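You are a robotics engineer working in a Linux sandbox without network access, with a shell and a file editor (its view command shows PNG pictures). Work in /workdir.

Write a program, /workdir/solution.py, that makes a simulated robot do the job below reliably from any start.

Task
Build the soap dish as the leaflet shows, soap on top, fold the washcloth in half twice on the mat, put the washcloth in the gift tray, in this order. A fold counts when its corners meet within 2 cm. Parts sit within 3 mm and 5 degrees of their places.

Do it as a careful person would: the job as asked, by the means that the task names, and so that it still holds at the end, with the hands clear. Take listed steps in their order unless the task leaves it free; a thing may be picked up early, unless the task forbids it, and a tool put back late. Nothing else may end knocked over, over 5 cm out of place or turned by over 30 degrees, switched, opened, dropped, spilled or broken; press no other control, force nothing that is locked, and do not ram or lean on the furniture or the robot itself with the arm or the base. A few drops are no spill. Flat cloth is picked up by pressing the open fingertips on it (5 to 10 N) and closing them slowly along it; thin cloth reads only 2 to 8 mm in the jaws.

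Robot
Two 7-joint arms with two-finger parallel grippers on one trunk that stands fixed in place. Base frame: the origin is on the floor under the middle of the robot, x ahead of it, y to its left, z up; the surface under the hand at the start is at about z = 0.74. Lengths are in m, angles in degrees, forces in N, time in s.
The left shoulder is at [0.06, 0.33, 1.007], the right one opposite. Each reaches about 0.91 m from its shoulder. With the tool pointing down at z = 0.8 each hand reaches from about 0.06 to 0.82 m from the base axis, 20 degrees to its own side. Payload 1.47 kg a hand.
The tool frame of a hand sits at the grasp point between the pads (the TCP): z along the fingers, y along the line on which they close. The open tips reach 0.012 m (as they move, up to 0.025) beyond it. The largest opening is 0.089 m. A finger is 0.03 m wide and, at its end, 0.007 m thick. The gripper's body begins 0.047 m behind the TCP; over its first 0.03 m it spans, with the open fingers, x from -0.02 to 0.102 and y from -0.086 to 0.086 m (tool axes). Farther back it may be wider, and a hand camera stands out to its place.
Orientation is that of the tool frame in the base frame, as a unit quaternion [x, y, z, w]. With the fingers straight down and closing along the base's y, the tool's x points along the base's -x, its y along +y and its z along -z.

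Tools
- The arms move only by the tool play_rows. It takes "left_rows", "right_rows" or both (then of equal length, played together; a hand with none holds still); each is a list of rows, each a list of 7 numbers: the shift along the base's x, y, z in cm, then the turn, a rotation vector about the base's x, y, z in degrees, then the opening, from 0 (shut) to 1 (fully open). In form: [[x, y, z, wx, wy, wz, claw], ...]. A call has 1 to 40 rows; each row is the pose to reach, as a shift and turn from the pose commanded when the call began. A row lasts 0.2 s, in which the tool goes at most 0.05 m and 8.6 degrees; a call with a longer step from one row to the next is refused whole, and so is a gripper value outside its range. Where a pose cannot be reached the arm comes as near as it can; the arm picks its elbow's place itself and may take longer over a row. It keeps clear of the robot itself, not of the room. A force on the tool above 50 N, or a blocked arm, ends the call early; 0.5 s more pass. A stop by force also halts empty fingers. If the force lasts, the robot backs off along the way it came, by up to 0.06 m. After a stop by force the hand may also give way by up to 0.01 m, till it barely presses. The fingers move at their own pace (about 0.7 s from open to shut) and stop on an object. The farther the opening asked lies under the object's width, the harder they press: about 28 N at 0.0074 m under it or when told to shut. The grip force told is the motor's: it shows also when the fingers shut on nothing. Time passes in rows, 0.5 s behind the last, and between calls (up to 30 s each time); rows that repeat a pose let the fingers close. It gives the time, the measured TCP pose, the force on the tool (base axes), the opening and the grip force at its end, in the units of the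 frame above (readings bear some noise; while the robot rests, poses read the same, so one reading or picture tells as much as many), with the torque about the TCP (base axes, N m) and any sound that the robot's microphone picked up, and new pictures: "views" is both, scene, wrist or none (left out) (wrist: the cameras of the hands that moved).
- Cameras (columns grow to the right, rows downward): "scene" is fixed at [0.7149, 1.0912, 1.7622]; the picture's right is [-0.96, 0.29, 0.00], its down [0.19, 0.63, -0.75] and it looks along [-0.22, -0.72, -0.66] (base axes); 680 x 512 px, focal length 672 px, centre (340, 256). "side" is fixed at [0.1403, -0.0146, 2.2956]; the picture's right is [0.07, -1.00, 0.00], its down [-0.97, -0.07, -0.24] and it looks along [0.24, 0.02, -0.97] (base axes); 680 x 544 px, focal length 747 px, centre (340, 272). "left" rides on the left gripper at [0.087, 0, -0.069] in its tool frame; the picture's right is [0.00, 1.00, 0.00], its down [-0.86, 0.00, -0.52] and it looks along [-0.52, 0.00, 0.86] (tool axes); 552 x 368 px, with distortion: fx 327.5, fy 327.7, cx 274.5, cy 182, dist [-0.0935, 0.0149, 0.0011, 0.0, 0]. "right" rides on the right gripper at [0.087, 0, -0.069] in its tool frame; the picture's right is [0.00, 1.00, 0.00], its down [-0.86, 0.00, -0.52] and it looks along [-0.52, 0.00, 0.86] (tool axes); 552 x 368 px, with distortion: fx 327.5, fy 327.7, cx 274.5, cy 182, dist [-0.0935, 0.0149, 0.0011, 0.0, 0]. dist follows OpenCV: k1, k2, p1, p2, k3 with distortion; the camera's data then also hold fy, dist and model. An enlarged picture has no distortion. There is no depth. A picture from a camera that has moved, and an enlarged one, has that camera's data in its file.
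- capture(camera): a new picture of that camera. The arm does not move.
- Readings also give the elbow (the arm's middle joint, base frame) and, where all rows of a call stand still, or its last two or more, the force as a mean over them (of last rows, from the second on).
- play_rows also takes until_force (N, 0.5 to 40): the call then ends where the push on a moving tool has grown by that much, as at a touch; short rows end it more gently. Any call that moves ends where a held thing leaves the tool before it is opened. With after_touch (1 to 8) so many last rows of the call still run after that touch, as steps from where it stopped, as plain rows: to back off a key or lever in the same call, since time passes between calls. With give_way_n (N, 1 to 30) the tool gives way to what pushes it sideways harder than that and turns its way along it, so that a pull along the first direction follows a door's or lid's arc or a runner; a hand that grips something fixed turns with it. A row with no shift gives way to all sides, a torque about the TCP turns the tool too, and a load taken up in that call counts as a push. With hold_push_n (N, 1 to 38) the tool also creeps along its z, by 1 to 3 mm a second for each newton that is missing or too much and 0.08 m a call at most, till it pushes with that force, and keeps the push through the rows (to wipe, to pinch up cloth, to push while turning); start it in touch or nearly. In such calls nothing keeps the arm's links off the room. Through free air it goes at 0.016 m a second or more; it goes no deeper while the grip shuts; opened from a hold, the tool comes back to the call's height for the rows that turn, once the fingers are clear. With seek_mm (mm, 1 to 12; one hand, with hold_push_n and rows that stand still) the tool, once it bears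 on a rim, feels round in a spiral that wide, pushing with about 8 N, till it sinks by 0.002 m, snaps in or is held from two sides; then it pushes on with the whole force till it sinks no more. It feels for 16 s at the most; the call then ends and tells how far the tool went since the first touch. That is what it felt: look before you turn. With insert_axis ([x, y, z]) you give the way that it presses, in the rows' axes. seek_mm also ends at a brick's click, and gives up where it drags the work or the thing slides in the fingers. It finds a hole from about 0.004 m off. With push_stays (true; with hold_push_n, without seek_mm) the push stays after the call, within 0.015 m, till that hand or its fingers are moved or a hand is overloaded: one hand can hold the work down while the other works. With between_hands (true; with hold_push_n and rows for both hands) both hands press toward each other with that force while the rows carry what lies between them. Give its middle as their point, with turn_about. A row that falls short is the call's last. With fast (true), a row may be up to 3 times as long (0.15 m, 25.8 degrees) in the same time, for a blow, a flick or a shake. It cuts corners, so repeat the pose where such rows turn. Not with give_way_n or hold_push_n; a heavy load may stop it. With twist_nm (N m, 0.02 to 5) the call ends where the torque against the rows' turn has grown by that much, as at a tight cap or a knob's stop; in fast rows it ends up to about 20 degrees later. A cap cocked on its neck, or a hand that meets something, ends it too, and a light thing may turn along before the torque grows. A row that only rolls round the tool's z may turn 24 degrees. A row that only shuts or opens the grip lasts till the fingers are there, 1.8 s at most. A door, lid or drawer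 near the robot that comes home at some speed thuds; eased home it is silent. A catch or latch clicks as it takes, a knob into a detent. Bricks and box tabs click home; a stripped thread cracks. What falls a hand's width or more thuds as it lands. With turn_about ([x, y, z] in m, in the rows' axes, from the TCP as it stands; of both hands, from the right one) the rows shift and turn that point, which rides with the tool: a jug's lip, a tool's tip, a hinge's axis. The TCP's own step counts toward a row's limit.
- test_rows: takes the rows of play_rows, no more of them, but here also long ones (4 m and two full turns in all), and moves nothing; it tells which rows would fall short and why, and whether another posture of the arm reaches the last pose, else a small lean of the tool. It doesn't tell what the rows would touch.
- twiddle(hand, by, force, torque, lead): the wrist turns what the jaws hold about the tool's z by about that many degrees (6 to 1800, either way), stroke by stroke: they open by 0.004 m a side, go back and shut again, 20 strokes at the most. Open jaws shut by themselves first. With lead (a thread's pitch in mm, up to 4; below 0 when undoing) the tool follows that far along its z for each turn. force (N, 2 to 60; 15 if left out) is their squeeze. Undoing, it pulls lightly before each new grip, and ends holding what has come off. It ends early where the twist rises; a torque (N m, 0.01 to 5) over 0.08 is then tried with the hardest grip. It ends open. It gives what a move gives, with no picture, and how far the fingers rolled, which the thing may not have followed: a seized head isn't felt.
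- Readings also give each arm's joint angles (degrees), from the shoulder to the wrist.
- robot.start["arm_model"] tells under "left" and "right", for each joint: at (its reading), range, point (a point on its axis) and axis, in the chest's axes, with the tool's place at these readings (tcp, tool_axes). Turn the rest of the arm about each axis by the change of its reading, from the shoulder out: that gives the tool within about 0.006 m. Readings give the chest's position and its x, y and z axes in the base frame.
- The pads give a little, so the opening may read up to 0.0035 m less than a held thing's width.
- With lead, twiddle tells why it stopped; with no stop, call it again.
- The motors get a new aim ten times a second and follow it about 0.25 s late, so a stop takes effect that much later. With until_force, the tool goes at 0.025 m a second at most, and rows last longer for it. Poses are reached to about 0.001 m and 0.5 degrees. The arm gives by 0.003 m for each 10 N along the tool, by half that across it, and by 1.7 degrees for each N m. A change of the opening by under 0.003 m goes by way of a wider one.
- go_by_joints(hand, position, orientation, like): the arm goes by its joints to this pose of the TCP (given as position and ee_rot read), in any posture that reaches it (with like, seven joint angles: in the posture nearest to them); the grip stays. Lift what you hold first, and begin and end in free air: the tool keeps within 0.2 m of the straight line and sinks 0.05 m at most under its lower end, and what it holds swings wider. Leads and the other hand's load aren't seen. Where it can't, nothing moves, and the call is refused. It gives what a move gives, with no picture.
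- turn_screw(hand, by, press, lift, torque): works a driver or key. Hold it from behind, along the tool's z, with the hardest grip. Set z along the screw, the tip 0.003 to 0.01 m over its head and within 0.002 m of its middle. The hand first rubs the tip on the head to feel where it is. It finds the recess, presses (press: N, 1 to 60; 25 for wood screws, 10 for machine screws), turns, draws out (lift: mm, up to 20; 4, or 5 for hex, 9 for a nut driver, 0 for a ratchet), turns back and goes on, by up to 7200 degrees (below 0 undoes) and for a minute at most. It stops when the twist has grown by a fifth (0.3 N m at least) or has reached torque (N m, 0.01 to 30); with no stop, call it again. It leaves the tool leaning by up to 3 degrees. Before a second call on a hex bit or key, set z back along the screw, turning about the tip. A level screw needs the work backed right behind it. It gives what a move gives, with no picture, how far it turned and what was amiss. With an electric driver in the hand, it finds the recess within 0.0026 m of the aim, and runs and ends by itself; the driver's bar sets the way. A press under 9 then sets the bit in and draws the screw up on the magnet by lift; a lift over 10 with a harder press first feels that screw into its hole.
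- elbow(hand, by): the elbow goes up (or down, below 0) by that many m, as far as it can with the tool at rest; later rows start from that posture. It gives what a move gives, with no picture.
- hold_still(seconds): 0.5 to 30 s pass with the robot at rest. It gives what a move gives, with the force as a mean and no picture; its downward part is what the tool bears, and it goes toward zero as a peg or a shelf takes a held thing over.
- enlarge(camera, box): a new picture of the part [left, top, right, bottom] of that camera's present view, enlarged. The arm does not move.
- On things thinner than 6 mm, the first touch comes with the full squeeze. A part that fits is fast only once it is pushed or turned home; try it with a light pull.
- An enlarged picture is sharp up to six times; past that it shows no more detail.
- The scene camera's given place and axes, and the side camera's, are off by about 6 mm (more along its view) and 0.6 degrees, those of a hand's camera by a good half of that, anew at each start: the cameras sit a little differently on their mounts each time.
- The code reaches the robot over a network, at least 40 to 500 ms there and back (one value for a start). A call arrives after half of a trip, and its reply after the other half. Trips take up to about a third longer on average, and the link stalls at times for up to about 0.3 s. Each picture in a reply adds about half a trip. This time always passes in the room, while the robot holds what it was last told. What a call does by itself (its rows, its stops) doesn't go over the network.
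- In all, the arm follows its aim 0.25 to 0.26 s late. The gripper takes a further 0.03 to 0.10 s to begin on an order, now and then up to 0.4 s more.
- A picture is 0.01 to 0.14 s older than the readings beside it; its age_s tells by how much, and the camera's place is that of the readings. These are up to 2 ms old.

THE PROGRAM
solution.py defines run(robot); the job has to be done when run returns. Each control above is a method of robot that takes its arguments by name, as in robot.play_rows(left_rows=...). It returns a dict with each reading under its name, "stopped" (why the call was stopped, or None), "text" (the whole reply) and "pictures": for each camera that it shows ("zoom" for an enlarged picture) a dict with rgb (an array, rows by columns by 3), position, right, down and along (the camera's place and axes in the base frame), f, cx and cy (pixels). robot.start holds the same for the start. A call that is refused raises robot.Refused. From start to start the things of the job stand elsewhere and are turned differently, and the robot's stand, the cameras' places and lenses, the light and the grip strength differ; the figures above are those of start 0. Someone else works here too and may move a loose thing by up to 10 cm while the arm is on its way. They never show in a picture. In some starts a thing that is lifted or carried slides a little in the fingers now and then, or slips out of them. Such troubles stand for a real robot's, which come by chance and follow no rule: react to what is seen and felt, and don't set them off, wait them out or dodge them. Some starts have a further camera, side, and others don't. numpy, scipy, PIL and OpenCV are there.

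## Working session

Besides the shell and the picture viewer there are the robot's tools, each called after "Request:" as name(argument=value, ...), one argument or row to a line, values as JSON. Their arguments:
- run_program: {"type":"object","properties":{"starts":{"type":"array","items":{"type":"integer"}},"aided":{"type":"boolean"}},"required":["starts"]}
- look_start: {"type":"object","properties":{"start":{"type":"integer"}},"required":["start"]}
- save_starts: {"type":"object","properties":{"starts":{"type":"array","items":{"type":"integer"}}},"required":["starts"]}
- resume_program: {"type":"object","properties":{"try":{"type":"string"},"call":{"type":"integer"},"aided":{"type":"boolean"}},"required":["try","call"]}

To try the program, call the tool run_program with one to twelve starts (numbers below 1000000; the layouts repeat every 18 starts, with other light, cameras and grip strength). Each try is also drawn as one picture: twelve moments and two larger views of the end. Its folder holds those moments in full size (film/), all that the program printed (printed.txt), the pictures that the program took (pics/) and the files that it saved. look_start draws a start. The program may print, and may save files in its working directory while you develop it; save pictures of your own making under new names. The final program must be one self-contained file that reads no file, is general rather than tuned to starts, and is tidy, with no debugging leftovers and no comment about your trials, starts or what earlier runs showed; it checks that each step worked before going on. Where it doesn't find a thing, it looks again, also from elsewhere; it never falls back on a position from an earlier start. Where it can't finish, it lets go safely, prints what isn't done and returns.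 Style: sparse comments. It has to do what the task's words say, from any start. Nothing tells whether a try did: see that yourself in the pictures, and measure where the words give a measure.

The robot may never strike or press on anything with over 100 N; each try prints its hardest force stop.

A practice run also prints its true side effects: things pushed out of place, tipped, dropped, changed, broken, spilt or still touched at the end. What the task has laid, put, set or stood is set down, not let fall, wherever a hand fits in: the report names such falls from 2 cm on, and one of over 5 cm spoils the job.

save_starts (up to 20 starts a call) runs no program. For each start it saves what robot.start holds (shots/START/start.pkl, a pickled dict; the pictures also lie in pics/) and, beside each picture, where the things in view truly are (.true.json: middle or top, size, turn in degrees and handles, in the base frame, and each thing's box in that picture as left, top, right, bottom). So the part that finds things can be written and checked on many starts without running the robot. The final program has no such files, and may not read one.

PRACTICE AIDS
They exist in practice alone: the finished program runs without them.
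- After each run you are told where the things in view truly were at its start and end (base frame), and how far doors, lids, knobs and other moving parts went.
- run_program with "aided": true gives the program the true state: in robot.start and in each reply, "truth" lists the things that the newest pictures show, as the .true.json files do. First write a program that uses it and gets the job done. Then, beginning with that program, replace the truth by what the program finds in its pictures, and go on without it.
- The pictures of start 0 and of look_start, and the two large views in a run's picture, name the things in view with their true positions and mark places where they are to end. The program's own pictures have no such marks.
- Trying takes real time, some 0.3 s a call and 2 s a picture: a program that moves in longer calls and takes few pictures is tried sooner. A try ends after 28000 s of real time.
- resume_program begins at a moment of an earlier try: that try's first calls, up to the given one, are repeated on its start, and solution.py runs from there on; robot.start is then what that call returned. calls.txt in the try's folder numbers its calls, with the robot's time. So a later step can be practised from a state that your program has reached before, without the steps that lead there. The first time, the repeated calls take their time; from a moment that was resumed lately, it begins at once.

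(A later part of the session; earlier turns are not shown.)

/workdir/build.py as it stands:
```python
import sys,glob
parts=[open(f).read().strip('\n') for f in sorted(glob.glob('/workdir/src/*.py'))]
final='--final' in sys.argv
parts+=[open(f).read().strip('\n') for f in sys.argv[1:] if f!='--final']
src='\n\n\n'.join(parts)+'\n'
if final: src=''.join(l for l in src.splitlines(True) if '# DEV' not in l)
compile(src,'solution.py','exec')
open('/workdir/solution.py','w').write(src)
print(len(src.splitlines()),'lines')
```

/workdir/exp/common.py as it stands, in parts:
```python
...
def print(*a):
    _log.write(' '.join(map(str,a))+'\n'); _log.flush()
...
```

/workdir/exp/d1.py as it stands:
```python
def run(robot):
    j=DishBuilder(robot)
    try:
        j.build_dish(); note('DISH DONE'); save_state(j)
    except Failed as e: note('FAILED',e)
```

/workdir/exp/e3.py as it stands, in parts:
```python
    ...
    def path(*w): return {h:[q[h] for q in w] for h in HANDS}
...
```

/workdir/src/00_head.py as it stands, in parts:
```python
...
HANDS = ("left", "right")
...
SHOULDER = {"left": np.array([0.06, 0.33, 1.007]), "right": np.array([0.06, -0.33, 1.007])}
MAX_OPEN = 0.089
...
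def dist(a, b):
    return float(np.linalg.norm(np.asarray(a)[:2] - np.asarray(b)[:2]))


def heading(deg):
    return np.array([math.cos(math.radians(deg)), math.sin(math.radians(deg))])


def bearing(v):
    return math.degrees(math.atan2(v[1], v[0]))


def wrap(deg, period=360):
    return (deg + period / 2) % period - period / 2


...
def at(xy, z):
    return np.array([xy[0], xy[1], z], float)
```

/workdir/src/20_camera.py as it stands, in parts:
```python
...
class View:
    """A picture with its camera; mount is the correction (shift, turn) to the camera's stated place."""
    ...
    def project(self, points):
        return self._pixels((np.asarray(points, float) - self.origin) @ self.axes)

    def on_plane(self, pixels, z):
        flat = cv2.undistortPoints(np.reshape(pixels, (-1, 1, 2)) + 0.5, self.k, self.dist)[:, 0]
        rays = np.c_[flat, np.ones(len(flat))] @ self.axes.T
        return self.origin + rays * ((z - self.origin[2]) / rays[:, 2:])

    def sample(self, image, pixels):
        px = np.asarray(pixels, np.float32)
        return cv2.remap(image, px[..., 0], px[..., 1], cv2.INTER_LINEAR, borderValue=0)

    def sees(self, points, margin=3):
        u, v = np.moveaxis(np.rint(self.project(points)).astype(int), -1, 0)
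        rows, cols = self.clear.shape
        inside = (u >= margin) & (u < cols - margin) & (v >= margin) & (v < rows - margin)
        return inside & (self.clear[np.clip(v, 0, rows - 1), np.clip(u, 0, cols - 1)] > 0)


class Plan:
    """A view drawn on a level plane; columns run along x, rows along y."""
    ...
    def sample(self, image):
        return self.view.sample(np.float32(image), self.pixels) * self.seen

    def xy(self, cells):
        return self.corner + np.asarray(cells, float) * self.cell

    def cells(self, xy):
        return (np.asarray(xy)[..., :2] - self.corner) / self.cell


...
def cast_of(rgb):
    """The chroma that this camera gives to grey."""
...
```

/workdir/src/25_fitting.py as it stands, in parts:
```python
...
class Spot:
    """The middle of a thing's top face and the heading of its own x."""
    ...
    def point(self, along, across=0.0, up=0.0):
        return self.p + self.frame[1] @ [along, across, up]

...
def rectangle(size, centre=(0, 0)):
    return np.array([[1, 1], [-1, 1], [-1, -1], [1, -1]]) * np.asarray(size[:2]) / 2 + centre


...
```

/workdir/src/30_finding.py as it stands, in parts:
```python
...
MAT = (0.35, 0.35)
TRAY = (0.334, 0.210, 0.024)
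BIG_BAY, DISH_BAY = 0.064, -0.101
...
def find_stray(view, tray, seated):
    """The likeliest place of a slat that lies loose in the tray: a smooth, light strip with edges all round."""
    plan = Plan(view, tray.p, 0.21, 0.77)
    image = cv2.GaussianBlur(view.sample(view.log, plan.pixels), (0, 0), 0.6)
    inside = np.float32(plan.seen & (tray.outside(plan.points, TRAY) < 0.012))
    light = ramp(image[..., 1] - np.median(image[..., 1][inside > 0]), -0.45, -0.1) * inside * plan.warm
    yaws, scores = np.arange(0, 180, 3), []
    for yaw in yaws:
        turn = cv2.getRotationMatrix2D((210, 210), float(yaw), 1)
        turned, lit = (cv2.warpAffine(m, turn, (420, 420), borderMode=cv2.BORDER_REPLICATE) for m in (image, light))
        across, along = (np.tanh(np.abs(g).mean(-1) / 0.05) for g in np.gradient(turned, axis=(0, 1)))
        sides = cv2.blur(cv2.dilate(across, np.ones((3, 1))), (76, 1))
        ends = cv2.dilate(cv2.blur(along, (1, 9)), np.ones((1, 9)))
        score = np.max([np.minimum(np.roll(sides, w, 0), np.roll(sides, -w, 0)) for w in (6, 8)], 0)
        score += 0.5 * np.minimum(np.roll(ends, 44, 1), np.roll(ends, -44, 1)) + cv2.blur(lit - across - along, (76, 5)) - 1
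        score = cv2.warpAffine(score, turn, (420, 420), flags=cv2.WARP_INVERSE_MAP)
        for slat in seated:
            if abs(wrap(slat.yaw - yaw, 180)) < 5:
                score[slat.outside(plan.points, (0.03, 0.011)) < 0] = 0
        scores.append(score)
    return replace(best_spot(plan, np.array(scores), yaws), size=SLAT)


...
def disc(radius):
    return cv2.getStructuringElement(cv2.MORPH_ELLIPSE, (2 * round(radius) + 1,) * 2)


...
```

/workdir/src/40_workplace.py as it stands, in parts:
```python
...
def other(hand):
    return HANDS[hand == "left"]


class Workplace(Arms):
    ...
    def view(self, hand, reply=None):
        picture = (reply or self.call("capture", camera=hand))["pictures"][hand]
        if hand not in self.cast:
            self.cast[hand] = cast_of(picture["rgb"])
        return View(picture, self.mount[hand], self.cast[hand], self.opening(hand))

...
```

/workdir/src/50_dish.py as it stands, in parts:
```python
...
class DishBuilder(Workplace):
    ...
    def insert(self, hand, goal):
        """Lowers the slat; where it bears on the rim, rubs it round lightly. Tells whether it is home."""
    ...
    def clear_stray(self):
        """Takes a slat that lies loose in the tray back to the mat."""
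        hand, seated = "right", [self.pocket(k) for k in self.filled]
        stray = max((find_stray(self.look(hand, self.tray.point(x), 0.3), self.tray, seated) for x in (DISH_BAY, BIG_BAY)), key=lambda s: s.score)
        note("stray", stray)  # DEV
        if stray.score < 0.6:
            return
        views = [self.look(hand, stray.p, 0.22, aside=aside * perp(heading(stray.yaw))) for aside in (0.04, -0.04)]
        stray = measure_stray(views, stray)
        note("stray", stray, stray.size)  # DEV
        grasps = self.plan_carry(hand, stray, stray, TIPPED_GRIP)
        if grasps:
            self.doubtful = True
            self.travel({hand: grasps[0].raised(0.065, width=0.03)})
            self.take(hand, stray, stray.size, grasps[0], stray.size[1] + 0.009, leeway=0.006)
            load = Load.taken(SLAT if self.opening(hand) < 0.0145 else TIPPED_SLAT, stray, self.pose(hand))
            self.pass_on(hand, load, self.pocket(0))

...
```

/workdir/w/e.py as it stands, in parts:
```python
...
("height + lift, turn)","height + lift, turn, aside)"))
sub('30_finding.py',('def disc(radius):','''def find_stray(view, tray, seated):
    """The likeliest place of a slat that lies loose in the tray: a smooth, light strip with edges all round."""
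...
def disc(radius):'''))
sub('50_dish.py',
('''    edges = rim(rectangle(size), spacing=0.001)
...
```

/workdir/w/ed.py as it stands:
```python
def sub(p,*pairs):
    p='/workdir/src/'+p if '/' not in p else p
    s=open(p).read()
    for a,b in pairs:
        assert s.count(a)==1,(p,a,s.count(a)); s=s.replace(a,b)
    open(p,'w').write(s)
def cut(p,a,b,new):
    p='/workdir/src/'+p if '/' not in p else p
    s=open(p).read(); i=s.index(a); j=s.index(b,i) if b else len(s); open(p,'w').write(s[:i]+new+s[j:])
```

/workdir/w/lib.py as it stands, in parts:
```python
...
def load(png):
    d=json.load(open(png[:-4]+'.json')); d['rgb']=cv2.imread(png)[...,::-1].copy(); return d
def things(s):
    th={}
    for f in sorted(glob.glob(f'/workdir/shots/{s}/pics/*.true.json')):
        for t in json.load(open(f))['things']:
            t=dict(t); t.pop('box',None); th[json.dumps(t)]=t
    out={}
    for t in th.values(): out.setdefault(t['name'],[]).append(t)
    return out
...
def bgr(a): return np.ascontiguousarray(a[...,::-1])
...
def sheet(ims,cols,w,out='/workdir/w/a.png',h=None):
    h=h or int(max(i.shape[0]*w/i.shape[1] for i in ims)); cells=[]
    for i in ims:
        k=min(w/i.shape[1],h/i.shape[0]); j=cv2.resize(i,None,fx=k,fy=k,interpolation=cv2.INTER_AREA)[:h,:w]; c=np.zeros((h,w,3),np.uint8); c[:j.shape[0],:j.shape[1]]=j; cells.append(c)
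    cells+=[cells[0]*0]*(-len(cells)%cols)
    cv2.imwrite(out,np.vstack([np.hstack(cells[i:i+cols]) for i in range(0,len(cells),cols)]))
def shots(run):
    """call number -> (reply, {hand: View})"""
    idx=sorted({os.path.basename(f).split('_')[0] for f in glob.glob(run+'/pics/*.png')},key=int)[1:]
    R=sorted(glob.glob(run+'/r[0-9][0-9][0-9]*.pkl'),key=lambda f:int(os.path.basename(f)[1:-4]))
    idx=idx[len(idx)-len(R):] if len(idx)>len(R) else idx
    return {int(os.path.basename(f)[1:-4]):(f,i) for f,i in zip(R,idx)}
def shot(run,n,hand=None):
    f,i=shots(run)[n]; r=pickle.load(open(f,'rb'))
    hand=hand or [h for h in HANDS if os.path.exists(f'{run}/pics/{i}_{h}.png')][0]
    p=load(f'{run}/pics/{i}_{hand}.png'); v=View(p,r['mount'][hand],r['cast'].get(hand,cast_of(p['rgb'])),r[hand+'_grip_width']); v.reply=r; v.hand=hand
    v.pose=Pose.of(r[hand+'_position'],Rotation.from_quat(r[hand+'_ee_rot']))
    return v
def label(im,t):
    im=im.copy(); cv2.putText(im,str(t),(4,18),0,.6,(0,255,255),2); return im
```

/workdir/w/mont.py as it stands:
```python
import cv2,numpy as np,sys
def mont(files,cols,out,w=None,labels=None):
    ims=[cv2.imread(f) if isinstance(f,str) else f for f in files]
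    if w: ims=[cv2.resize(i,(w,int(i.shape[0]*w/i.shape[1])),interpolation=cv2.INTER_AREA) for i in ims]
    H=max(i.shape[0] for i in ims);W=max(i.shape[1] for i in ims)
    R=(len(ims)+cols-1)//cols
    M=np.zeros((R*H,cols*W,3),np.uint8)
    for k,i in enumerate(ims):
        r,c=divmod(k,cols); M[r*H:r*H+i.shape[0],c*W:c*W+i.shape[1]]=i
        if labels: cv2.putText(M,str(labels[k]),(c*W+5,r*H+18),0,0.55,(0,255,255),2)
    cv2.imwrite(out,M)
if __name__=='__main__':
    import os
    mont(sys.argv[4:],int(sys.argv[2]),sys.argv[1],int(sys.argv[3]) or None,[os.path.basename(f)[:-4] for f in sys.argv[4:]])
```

```bash
cd /workdir && cat > /tmp/p.py <<'E'
exec(open('w/ed.py').read())
sub('30_finding.py',("abs(wrap(slat.yaw - yaw, 180)) < 5","abs(wrap(slat.yaw - yaw, 180)) < 13"))
sub('50_dish.py',("if stray.score < 0.6:","if stray.score < 0.85:"))
E
python3 /tmp/p.py; cat w/t17.py; cat > w/t18.py <<'E'
exec(open('/workdir/w/lib.py').read())
ims=[]
for s in range(18):
    th=things(s); c=th['washcloth'][0]; m=[t for k,v in th.items() if 'mat' in k for t in v][0]
    print(s,'mat',np.round(m['centre'][:2],2) if 'centre' in m else m,'cloth',np.round(c['centre'][:2],2),np.round(c['own_corners'],3).tolist(),c['lies_open'],c['top_z'])
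E
python3 w/t18.py; ls runs/029_start2 | head; ls shots/0 shots/0/pics
```

```text
exec(open('/workdir/w/lib.py').read())
import time
for run,ns in (('029_start4',(143,144,145)),('029_start3',range(560,666)),('029_start2',range(240,262)),('029_start14',(156,158)),('029_start8',(176,178))):
    run='runs/'+run; S=shots(run)
    for n in [n for n in ns if n in S]:
        if not os.path.exists(f'{run}/pics/{S[n][1]}_right.png'): continue
        v=shot(run,n,'right'); T={}
        for t in v.reply['truth']: T.setdefault(t['name'],[]).append(t)
        if 'gift tray' not in T or 'soap dish' not in T or not .95<v.origin[2]<1.2: continue
        tr=T['gift tray'][0]; d=T['soap dish'][0]
        if dist(v.origin,d['centre'])>.15: continue
        tray=Spot(np.array(tr['centre']),tr['yaw']+90); dish=Spot(np.array(d['centre']),d['yaw'])
        sl=[t for t in T['slat'] if tray.outside(t['centre'],TRAY)<0.01]
        ok=[t for t in sl if abs(t['centre'][2]-d['centre'][2]-.009)<.0015 and t['tilt']<2]
        t0=time.time(); s=find_stray(v,tray,[Spot(np.array(t['centre']),t['yaw']+90) for t in ok])
        print(run[5:],n,round(v.origin[2],2),np.round(s.p,3),s.yaw,round(s.score,2),[(t['centre'],(t['yaw']+90)%180,t['tilt']) for t in sl if t not in ok],round(time.time()-t0,1))
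0 mat {'name': 'mat', 'top': [0.562, -0.04, 0.742], 'size': [0.35, 0.35], 'yaw': 90.0} cloth [0.67 0.29] [[0.671, 0.287, 0.743], [0.7, 0.17, 0.743], [0.569, 0.339, 0.743], [0.737, 0.418, 0.744]] 0.34 0.791
1 mat {'name': 'mat', 'top': [0.612, -0.04, 0.742], 'size': [0.35, 0.35], 'yaw': 90.0} cloth [0.7 0.3] [[0.713, 0.301, 0.743], [0.746, 0.19, 0.745], [0.62, 0.371, 0.743], [0.782, 0.431, 0.744]] 0.35 0.799
2 mat {'name': 'mat', 'top': [0.562, -0.04, 0.742], 'size': [0.35, 0.35], 'yaw': 90.0} cloth [0.62 0.34] [[0.63, 0.34, 0.743], [0.686, 0.237, 0.743], [0.498, 0.367, 0.743], [0.647, 0.488, 0.744]] 0.37 0.792
3 mat {'name': 'mat', 'top': [0.662, -0.09, 0.742], 'size': [0.35, 0.35], 'yaw': 90.0} cloth [0.76 0.27] [[0.769, 0.268, 0.742], [0.789, 0.147, 0.743], [0.661, 0.332, 0.743], [0.835, 0.406, 0.744]] 0.38 0.792
4 mat {'name': 'mat', 'top': [0.562, 0.01, 0.742], 'size': [0.35, 0.35], 'yaw': 90.0} cloth [0.61 0.37] [[0.618, 0.374, 0.743], [0.663, 0.256, 0.743], [0.494, 0.413, 0.743], [0.653, 0.512, 0.744]] 0.37 0.792
5 mat {'name': 'mat', 'top': [0.712, -0.04, 0.742], 'size': [0.35, 0.35], 'yaw': 90.0} cloth [0.8  0.32] [[0.824, 0.32, 0.743], [0.865, 0.211, 0.743], [0.677, 0.343, 0.743], [0.857, 0.486, 0.744]] 0.42 0.793
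6 mat {'name': 'mat', 'top': [0.612, -0.09, 0.742], 'size': [0.35, 0.35], 'yaw': 90.0} cloth [0.64 0.31] [[0.646, 0.307, 0.743], [0.68, 0.198, 0.746], [0.568, 0.382, 0.743], [0.721, 0.432, 0.744]] 0.37 0.798
7 mat {'name': 'mat', 'top': [0.562, -0.14, 0.742], 'size': [0.35, 0.35], 'yaw': 90.0} cloth [0.59 0.23] [[0.607, 0.231, 0.743], [0.669, 0.124, 0.743], [0.475, 0.243, 0.743], [0.61, 0.382, 0.745]] 0.38 0.792
8 mat {'name': 'mat', 'top': [0.512, -0.04, 0.742], 'size': [0.35, 0.35], 'yaw': 90.0} cloth [0.58 0.34] [[0.583, 0.341, 0.743], [0.632, 0.234, 0.743], [0.465, 0.377, 0.743], [0.625, 0.48, 0.744]] 0.34 0.795
9 mat {'name': 'mat', 'top': [0.562, 0.06, 0.742], 'size': [0.35, 0.35], 'yaw': 90.0} cloth [0.66 0.38] [[0.662, 0.377, 0.742], [0.693, 0.263, 0.743], [0.569, 0.432, 0.743], [0.734, 0.499, 0.744]] 0.35 0.797
10 mat {'name': 'mat', 'top': [0.512, 0.01, 0.742], 'size': [0.35, 0.35], 'yaw': 90.0} cloth [0.62 0.36] [[0.627, 0.359, 0.743], [0.664, 0.248, 0.743], [0.509, 0.415, 0.743], [0.665, 0.503, 0.744]] 0.35 0.795
11 mat {'name': 'mat', 'top': [0.662, -0.14, 0.742], 'size': [0.35, 0.35], 'yaw': 90.0} cloth [0.68 0.25] [[0.685, 0.243, 0.742], [0.744, 0.148, 0.744], [0.57, 0.264, 0.743], [0.711, 0.385, 0.744]] 0.32 0.795
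12 mat {'name': 'mat', 'top': [0.612, -0.19, 0.742], 'size': [0.35, 0.35], 'yaw': 90.0} cloth [0.68 0.16] [[0.695, 0.162, 0.743], [0.751, 0.06, 0.743], [0.546, 0.182, 0.743], [0.703, 0.31, 0.744]] 0.39 0.793
13 mat {'name': 'mat', 'top': [0.512, -0.09, 0.742], 'size': [0.35, 0.35], 'yaw': 90.0} cloth [0.56 0.25] [[0.563, 0.243, 0.743], [0.61, 0.142, 0.743], [0.457, 0.269, 0.743], [0.599, 0.388, 0.744]] 0.32 0.794
14 mat {'name': 'mat', 'top': [0.512, -0.29, 0.742], 'size': [0.35, 0.35], 'yaw': 90.0} cloth [0.6  0.02] [[0.616, 0.023, 0.743], [0.67, -0.079, 0.743], [0.486, 0.044, 0.743], [0.611, 0.181, 0.744]] 0.37 0.793
15 mat {'name': 'mat', 'top': [0.612, 0.01, 0.742], 'size': [0.35, 0.35], 'yaw': 90.0} cloth [0.72 0.39] [[0.732, 0.387, 0.743], [0.772, 0.28, 0.743], [0.593, 0.426, 0.743], [0.771, 0.528, 0.744]] 0.37 0.794
16 mat {'name': 'mat', 'top': [0.512, -0.09, 0.742], 'size': [0.35, 0.35], 'yaw': 90.0} cloth [0.56 0.25] [[0.563, 0.243, 0.743], [0.61, 0.142, 0.743], [0.457, 0.269, 0.743], [0.599, 0.388, 0.744]] 0.32 0.794
17 mat {'name': 'mat', 'top': [0.562, 0.01, 0.742], 'size': [0.35, 0.35], 'yaw': 90.0} cloth [0.61 0.35] [[0.613, 0.343, 0.743], [0.66, 0.242, 0.743], [0.507, 0.369, 0.743], [0.65, 0.488, 0.744]] 0.32 0.794
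calls.txt
film
film.png
log.txt
pics
printed.txt
r002.pkl
r004.pkl
r005.pkl
r006.pkl
shots/0:
pics
start.pkl

shots/0/pics:
000_left.json
000_left.png
000_left.true.json
000_right.json
000_right.png
000_right.true.json
000_scene.json
000_scene.png
000_scene.true.json
000_side.json
000_side.png
000_side.true.json
```

```bash
cd /workdir && cat > w/t19.py <<'E'
exec(open('/workdir/w/lib.py').read())
ims=[]
for run in sorted(glob.glob('runs/029_start*'))+['runs/028_start%d'%s for s in (1,6,7,12)]:
    s=int(run.split('start')[1]); c=things(s)['washcloth'][0]; S=shots(run); best=None
    for n in list(S)[:14]:
        if not os.path.exists(f'{run}/pics/{S[n][1]}_left.png'): continue
        v=shot(run,n,'left'); sc=v.sees(np.array(c['own_corners']),10).sum()-dist(v.origin,c['centre'])
        if best is None or sc>best[0]: best=(sc,v)
    v=best[1]; pl=Plan(v,c['centre'],0.2,0.75,0.001); im=v.sample(bgr(v.rgb),pl.pixels)
    for i,q in enumerate(c['own_corners']):
        p=pl.cells(v.on_plane(v.project(q),0.75)[0]).astype(int); cv2.circle(im,tuple(map(int,p)),3,(0,0,255),-1); cv2.putText(im,str(i),tuple(map(int,p+4)),0,.5,(0,0,255),1)
    ims.append(label(np.ascontiguousarray(im.transpose(1,0,2)[::-1,::-1]),s))
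sheet(ims,4,400)
E
python3 w/t19.py; python3 build.py exp/dev.py exp/d1.py
```

```text
1407 lines
```

View /workdir/w/a.png

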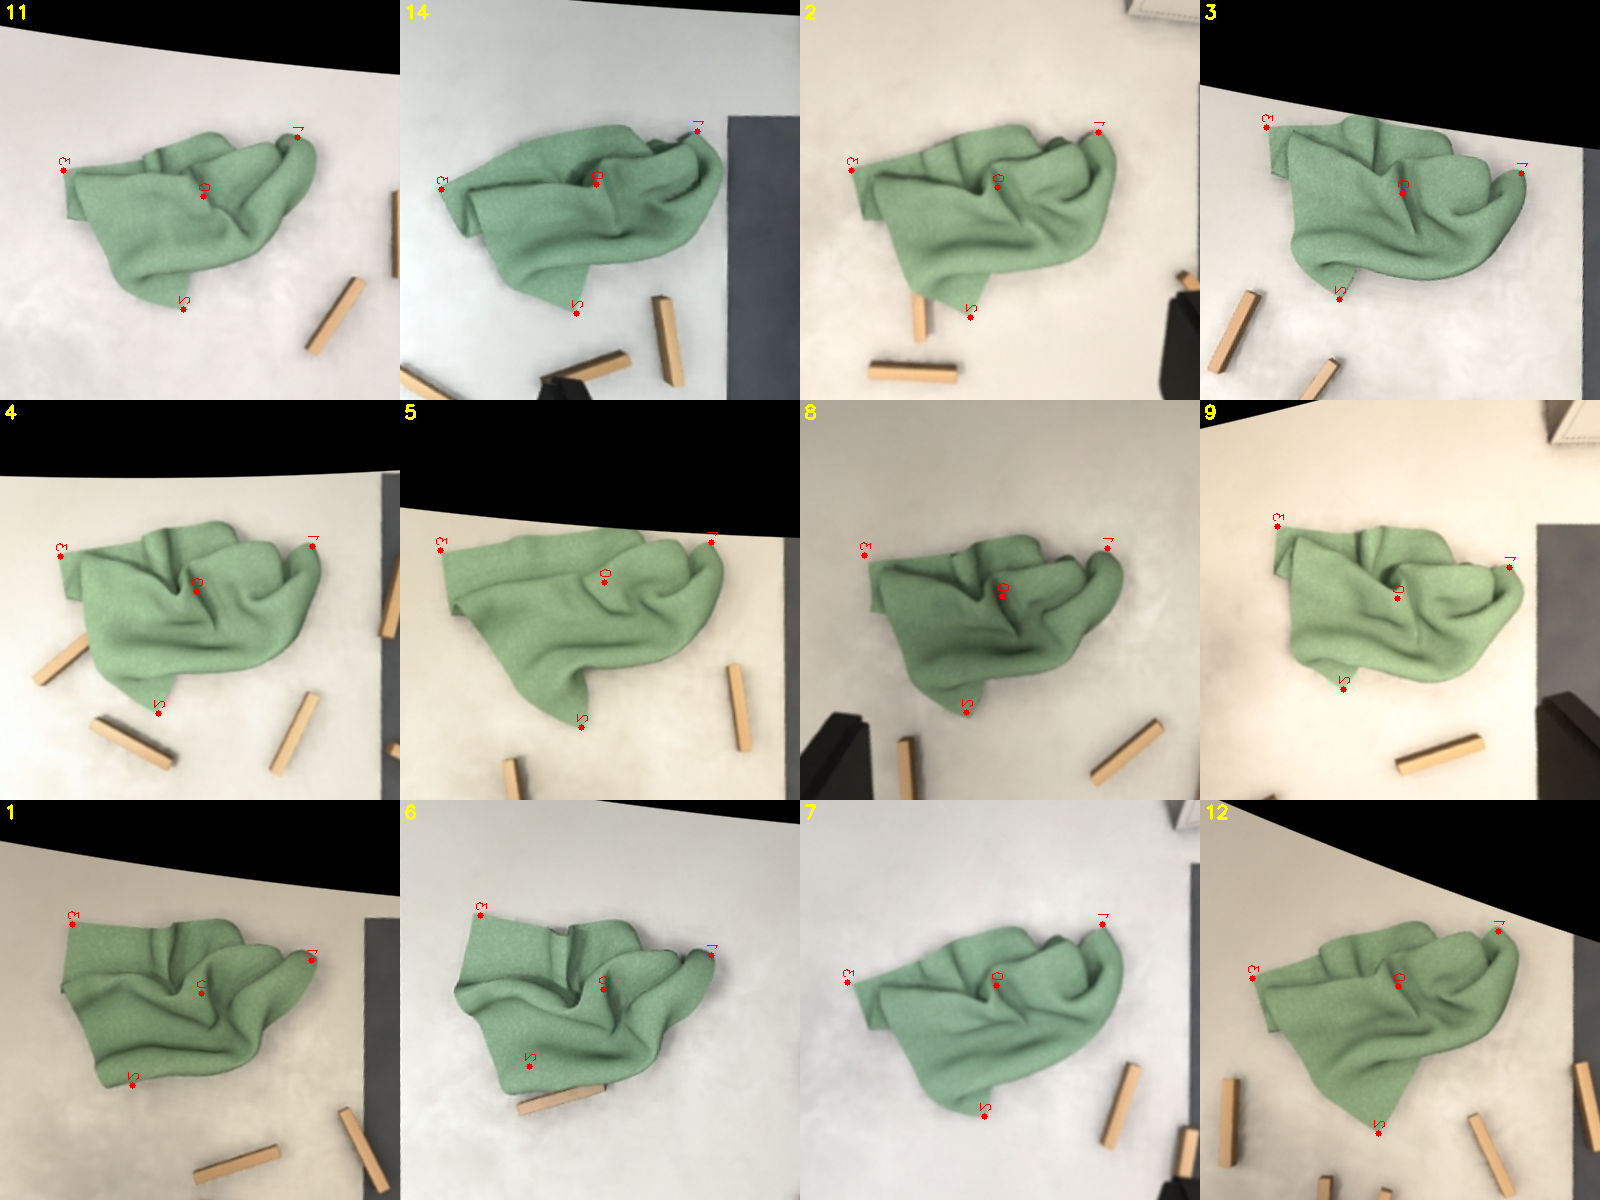

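```bash
cd /workdir && ls runs/005_start0/pics | tail -14; cat > w/t20.py <<'E'
exec(open('/workdir/w/lib.py').read())
ims=[]
for s in range(18):
    th=things(s); m=th['mat'][0]; t=th['gift tray'][0]; d=th['soap dish'][0]
    im=np.full((300,400,3),230,np.uint8)
    P=lambda q:(int(200-(q[1]+0.1)*330),int(300-(q[0]-0.2)*330))
    def poly(sp,size,col): cv2.polylines(im,[np.array([P(sp.point(*c)) for c in rectangle(size)])],True,col,2)
    M=Spot(np.array(m['top']),0); T=Spot(np.array(t['centre']),bearing(np.array(t['centre'])-d['centre']))
    poly(M,MAT,(80,80,80)); poly(T,TRAY,(0,120,220)); poly(Spot(T.point(BIG_BAY),T.yaw),(.196,.2),(0,0,220))
    for h in HANDS: cv2.circle(im,P(SHOULDER[h]),int(.725*330),(200,120,120),1)
    ims.append(label(im,s))
sheet(ims,6,280)
fs=[f for f in sorted(glob.glob('runs/005_start0/pics/*.png')) if 'left' in f or 'scene' in f][-8:]
a=cv2.imread('w/a.png'); sheet([label(cv2.imread(f),os.path.basename(f)) for f in fs],4,420,'w/b.png'); cv2.imwrite('w/a.png',np.vstack([a,cv2.imread('w/b.png')]))
E
python3 w/t20.py; cat runs/005_start0/printed.txt | grep cloth | cut -c1-260
```

```text
139_left.json
139_left.png
139_right.json
139_right.png
139_scene.json
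139_scene.png
140_left.json
140_left.png
140_right.json
140_right.png
140_scene.json
140_scene.png
144_left.json
144_left.png
 cloth [[0.671, 0.287, 0.743], [0.7, 0.17, 0.743], [0.569, 0.339, 0.743], [0.737, 0.418, 0.744]] open 0.34 top 0.791 d01 d23 d02 d13 d03 d12 [0.121, 0.186, 0.114, 0.251, 0.147, 0.214]
 cloth [[0.676, 0.299, 0.743], [0.657, 0.146, 0.752], [0.465, -0.064, 0.757], [0.392, 0.215, 0.744]] open 0.71 top 0.778 d01 d23 d02 d13 d03 d12 [0.154, 0.289, 0.42, 0.274, 0.296, 0.285]
 cloth [[0.606, 0.083, 0.785], [0.546, -0.168, 0.83], [0.538, -0.159, 1.077], [0.538, 0.082, 1.067]] open 0.21 top 1.086 d01 d23 d02 d13 d03 d12 [0.262, 0.241, 0.385, 0.345, 0.29, 0.247]
 cloth [[0.72, 0.082, 0.761], [0.675, -0.171, 0.807], [0.668, -0.179, 1.055], [0.667, 0.104, 1.044]] open 0.17 top 1.065 d01 d23 d02 d13 d03 d12 [0.261, 0.283, 0.397, 0.363, 0.289, 0.248]
 cloth [[0.688, 0.077, 0.745], [0.662, -0.185, 0.745], [0.408, -0.18, 0.761], [0.408, 0.105, 0.753]] open 0.87 top 0.77 d01 d23 d02 d13 d03 d12 [0.263, 0.285, 0.38, 0.386, 0.282, 0.255]
 cloth [[0.688, 0.077, 0.745], [0.662, -0.185, 0.745], [0.409, -0.177, 0.763], [0.409, 0.104, 0.746]] open 0.89 top 0.77 d01 d23 d02 d13 d03 d12 [0.263, 0.282, 0.378, 0.384, 0.28, 0.254]Traceback (most recent call last):
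  File "/workdir/w/t20.py", line 4, in <module>
    th=things(s); m=th['mat'][0]; t=th['gift tray'][0]; d=th['soap dish'][0]
                                    ~~^^^^^^^^^^^^^
KeyError: 'gift tray'
```

View /workdir/w/a.png

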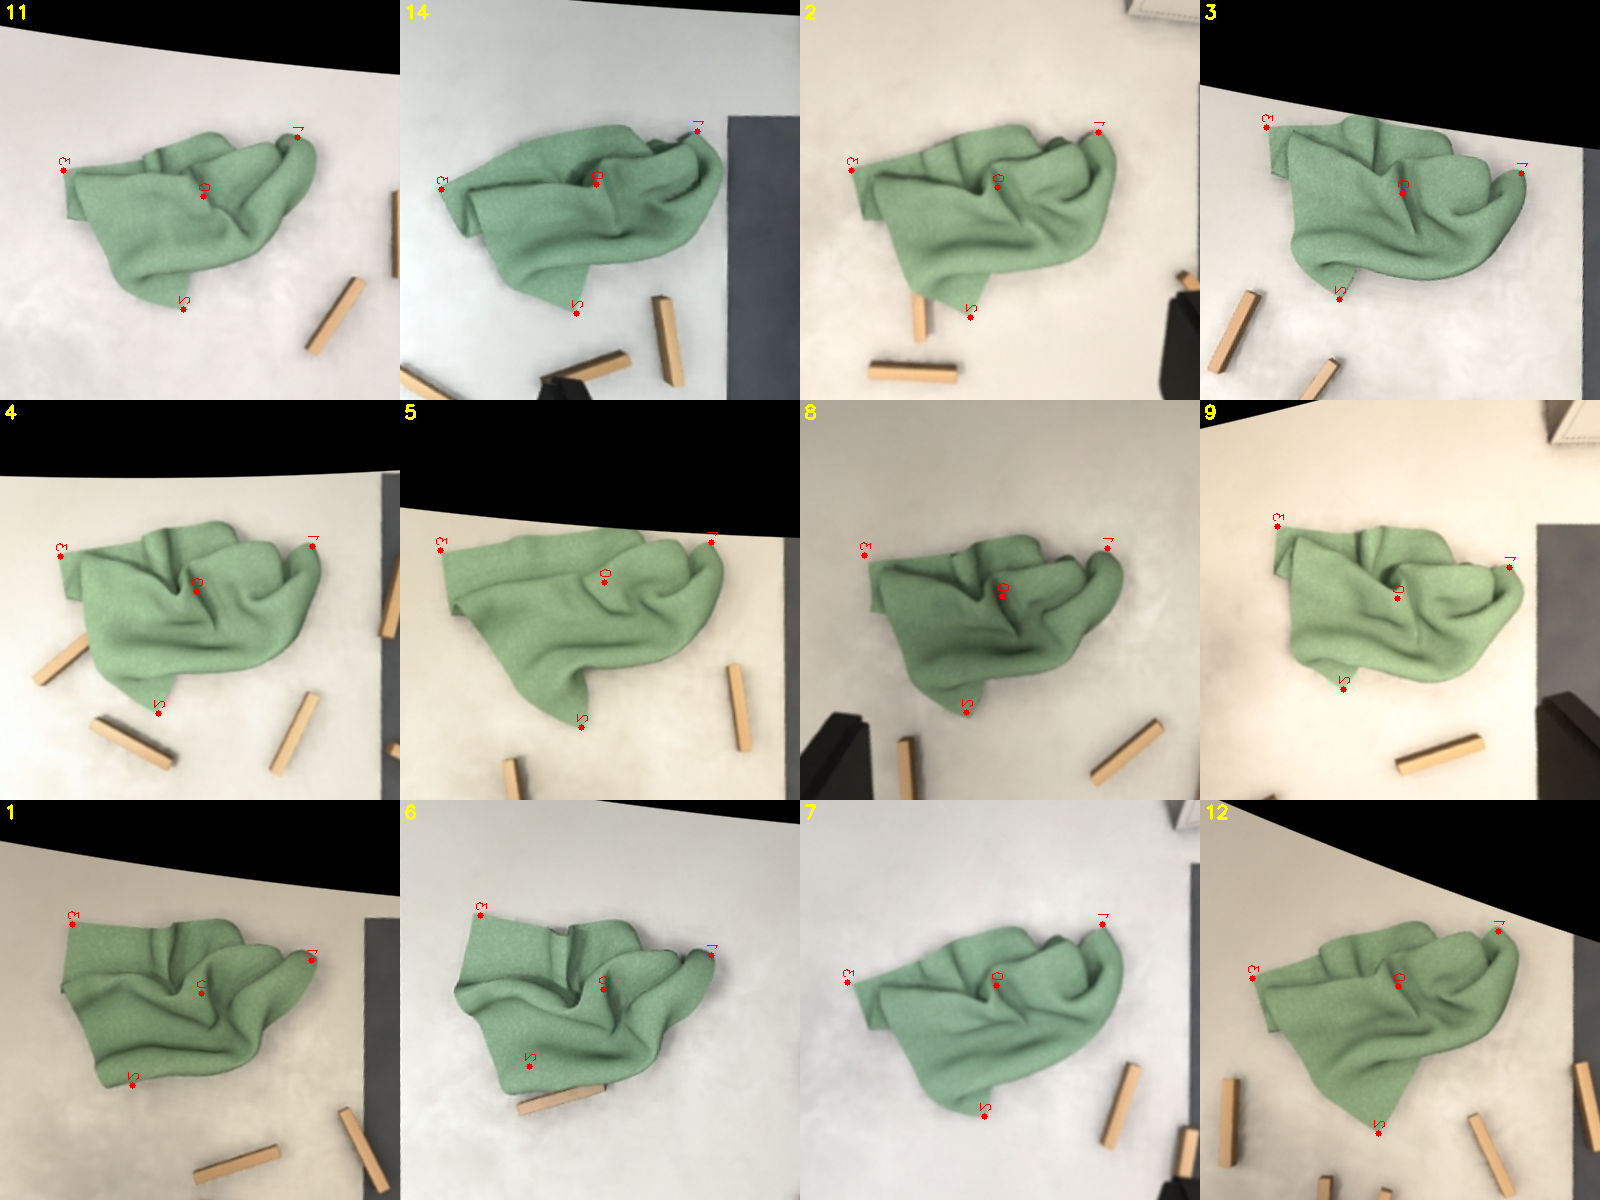

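```bash
cd /workdir && sed -i "s/th=things(s); m=th\['mat'\]\[0\]; t=th\['gift tray'\]\[0\]; d=th\['soap dish'\]\[0\]/th=things(s); th=th if 'gift tray' in th and 'soap dish' in th else (rtruth(f'runs\/026_start{s}') if os.path.exists(f'runs\/026_start{s}') else {})\n    if 'soap dish' not in th: print('no',s); continue\n    m=th['mat'][0]; t=th['gift tray'][0]; d=th['soap dish'][0]/" w/t20.py && sed -i "s/if 'left' in f or 'scene' in f\]\[-8:\]/if 'right' not in f][-8:]/" w/t20.py && python3 w/t20.py
```

```text
no 5
no 13
```

View /workdir/w/a.png

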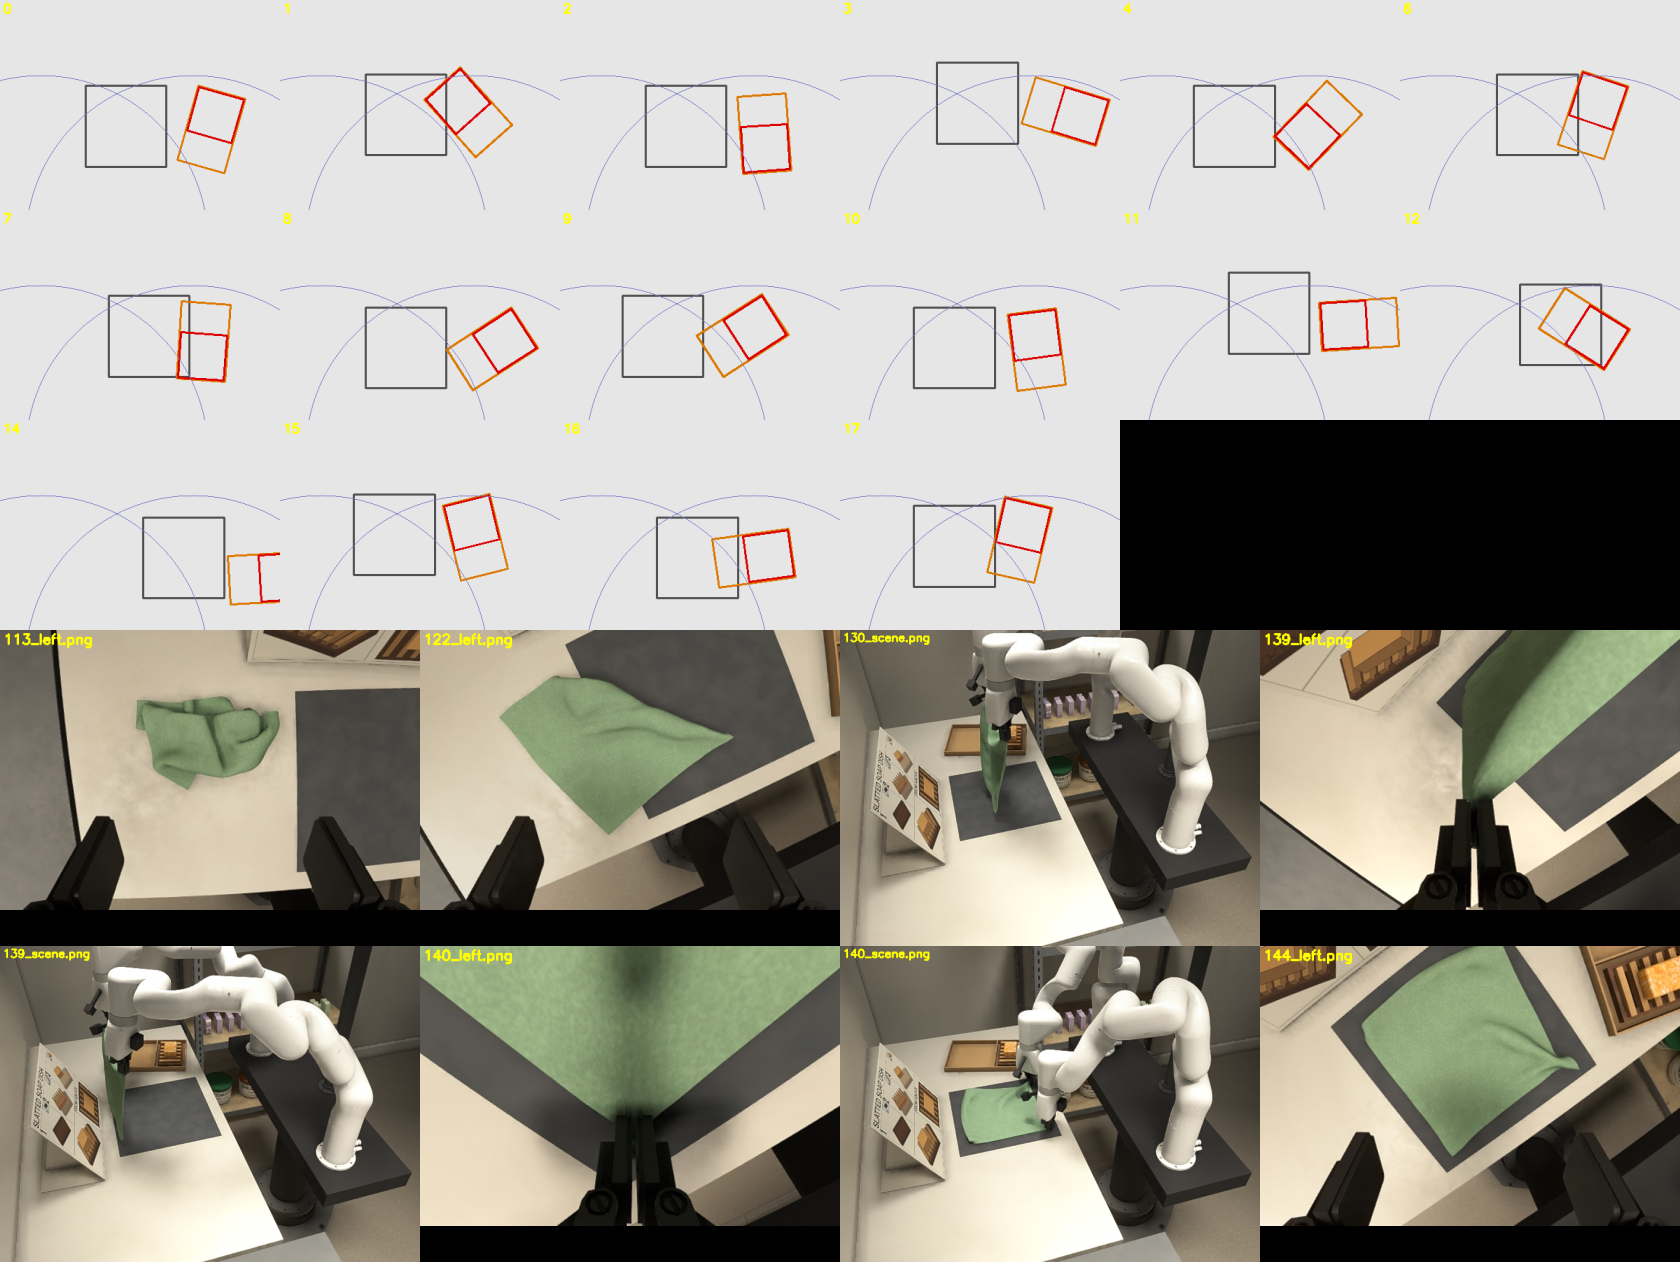

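```bash
cd /workdir
cat > src/35_outline.py <<'E'
# ---------------------------------------------------------------- the cloth's outline

def resampled(line, spacing=0.001):
    closed = np.r_[line, line[:1]]
    length = np.r_[0, np.cumsum(np.linalg.norm(np.diff(closed, axis=0), axis=1))]
    return np.stack([np.interp(np.arange(0, length[-1], spacing), length, closed[:, i]) for i in range(2)], -1)


def smoothed(line, sigma):
    return ndimage.gaussian_filter1d(line, sigma, axis=0, mode="wrap")


def fit_line(points):
    """Its middle, its direction from first to last, and the points' scatter about it."""
    middle = points.mean(0)
    _, spread, axes = np.linalg.svd(points - middle, full_matrices=False)
    return middle, axes[0] * np.sign(axes[0] @ (points[-1] - points[0])), spread[1] / math.sqrt(len(points))


class Outline:
    """The edge of the cloth in a view, taken to lie at height z: points a millimetre apart, anticlockwise."""

    def __init__(self, view, line, z):
        self.z = z
        self.points = resampled(smoothed(resampled(line), 1.5))
        self._snap(view)
        around = self.points[:, None] + 0.004 * np.array([heading(a) for a in range(0, 360, 60)])
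        self.in_view = view.sees(np.insert(around, 2, z, axis=-1)).all(1)
        self.whole = self.in_view.mean() > 0.99
        moments = cv2.moments(np.float32(self.points))
        self.area = moments["m00"]
        self.centre = np.array([moments["m10"], moments["m01"]]) / self.area
        self.corners = self._corners()

    @staticmethod
    def find(view, centre, half, z, mat):
        plan = Plan(view, centre, half, z)
        mask = np.uint8((plan.green > 0.5) & (plan.points[..., 0] > mat.p[0] - 0.24))
        lines = cv2.findContours(cv2.morphologyEx(mask, cv2.MORPH_OPEN, disc(1)), cv2.RETR_EXTERNAL, cv2.CHAIN_APPROX_NONE)[0]
        line = max(lines, key=cv2.contourArea, default=None)
        if line is None or cv2.contourArea(line) < 600:
            return None
        return Outline(view, plan.xy(line[::int(np.sign(cv2.contourArea(line, True))), 0]), z)

    def _snap(self, view):
        """Moves the points onto the steepest change of colour."""
        line = smoothed(self.points, 2)
        along = np.roll(line, -1, 0) - np.roll(line, 1, 0)
        out = along[:, ::-1] * [1, -1] / np.linalg.norm(along, axis=1, keepdims=True)
        pixel = np.linalg.norm(view.origin - at(line.mean(0), self.z)) / view.k[0, 0]
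        steps = np.linspace(-3.5, 3.5, 29) * pixel
        probe = np.insert(self.points[:, None] + out[:, None] * steps[:, None], 2, self.z, axis=-1)
        colours = smoothed(view.sample(np.float32(view.rgb), view.project(probe)), 1.5)
        slope = np.linalg.norm(colours[:, 4:] - colours[:, :-4], axis=-1) ** 4 + 1e-6
        self.points = resampled(self.points + out * smoothed(slope @ steps[2:-2] / slope.sum(1), 1.5)[:, None])

    def _corners(self):
        """Spots that head outward; the score is high where two straight edges meet sharply at a right angle."""
        n = len(self.points)
        before, after = self.points - np.roll(self.points, 12, 0), np.roll(self.points, -12, 0) - self.points
        bend = np.degrees(np.arctan2(before[:, 0] * after[:, 1] - before[:, 1] * after[:, 0], (before * after).sum(1)))
        corners = []
        for i in np.flatnonzero((bend == ndimage.maximum_filter1d(bend, 25, mode="wrap")) & (bend > 32)):
            if not self.in_view[np.arange(i - 14, i + 15) % n].all():
                continue
            (p, u, rough_p), (q, v, rough_q) = (fit_line(self.points[(i + np.arange(*span)) % n]) for span in ((-22, -3), (4, 23)))
            angle = abs(wrap(bearing(v) - bearing(u)))
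            apex = p + u * np.linalg.lstsq(np.c_[u, -v], q - p, rcond=None)[0][0]
            blunt = dist(apex, self.points[i])
            score = (np.interp(angle, [30, 75, 110, 160], [0.1, 1, 1, 0.5]) * np.interp(blunt, [0.002, 0.006], [1, 0.35])
                     * np.interp(rough_p + rough_q, [0.0004, 0.0016], [1, 0.5]))
            corners.append(Spot(at(apex if blunt < 0.004 else self.points[i], self.z), bearing(u - v), float(score)))
        return corners

    def nearest(self, xy, within):
        near = [c for c in self.corners if dist(c.p, xy) < within]
        return min(near, key=lambda c: dist(c.p, xy) - within * c.score, default=None)

    def between(self, a, b):
        """The points from one corner on to the other."""
        i, j = (np.linalg.norm(self.points - c.p[:2], axis=1).argmin() for c in (a, b))
        return np.roll(self.points, -i, 0)[:(j - i) % len(self.points) + 1]

    def box(self):
        """The smallest rectangle round it; its x lies along the shorter side."""
        centre, size, yaw = cv2.minAreaRect(np.float32(self.points * 1000))
        return Spot(at(np.array(centre) / 1000, self.z), wrap(yaw + 90 * (size[0] > size[1]), 180), size=tuple(sorted(np.array(size) / 1000)))
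E
cat > w/t21.py <<'E'
exec(open('/workdir/w/lib.py').read())
def show(v,o,half=0.22,truth=None,t=''):
    pl=Plan(v,o.centre,half,o.z,half/220); im=v.sample(bgr(v.rgb),pl.pixels); im=np.ascontiguousarray(im.transpose(1,0,2)[::-1,::-1]); H=im.shape[0]
    P=lambda q:tuple(int(x) for x in (H-1-pl.cells(q)[::-1]))
    for q in o.points[::2]: im[np.clip(P(q)[1],0,H-1),np.clip(P(q)[0],0,H-1)]=(255,0,255)
    for c in o.corners:
        cv2.line(im,P(c.p),P(c.point(0.015)),(255,0,0),1); cv2.putText(im,f'{c.score:.2f}',P(c.point(0.02)),0,.45,(255,0,0),1)
    for q in (truth if truth is not None else []): cv2.circle(im,P(np.array(q)),2,(0,0,255),-1)
    return label(im,f'{t} a={o.area/0.29**2:.2f}')
if __name__=='__main__':
  ims=[]
  for run in sorted(glob.glob('runs/029_start*'))+['runs/028_start%d'%s for s in (1,6,7,12)]:
    s=int(run.split('start')[1]); th=things(s); c=th['washcloth'][0]; S=shots(run); best=None
    for n in list(S)[:14]:
        if not os.path.exists(f'{run}/pics/{S[n][1]}_left.png'): continue
        v=shot(run,n,'left'); sc=v.sees(np.array(c['own_corners']),10).sum()-dist(v.origin,c['centre'])
        if best is None or sc>best[0]: best=(sc,v)
    v=best[1]; o=Outline.find(v,c['centre'],0.3,0.745,Spot(np.array(th['mat'][0]['top']),0)); ims.append(show(v,o,0.2,c['own_corners'],s))
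  for run in ('005','007','021','024'):
    fs=sorted(glob.glob(f'runs/{run}_start0/pics/*_left.png' if run!='024' else 'runs/024_start0/pics/*_right.png')); p=load(fs[-1] if run!='007' else fs[-4]); v=View(p,np.zeros(6),cast_of(p['rgb']),MAX_OPEN)
    o=Outline.find(v,(.55,-.15),0.5,0.746,Spot(np.array([.56,0,0]),0)); ims.append(show(v,o,0.2,None,run)); print(o.box(),o.whole)
  sheet(ims,4,400)
E
python3 w/t21.py
```

```text
Spot(p=array([ 0.55478662, -0.0467518 ,  0.746     ]), yaw=88.58992004394531, score=0.0, size=(np.float64(0.2936787109375), np.float64(0.30189056396484376))) False
Spot(p=array([0.48644855, 0.07792204, 0.746     ]), yaw=-80.33624076843262, score=0.0, size=(np.float64(0.10919415283203125), np.float64(0.2172960662841797))) True
Spot(p=array([0.52483899, 0.03909359, 0.746     ]), yaw=-7.844429016113281, score=0.0, size=(np.float64(0.15929478454589843), np.float64(0.16608628845214843))) False
Spot(p=array([ 0.61324585, -0.43389008,  0.746     ]), yaw=-17.905250549316406, score=0.0, size=(np.float64(0.1643157043457031), np.float64(0.16680622863769531))) True
```

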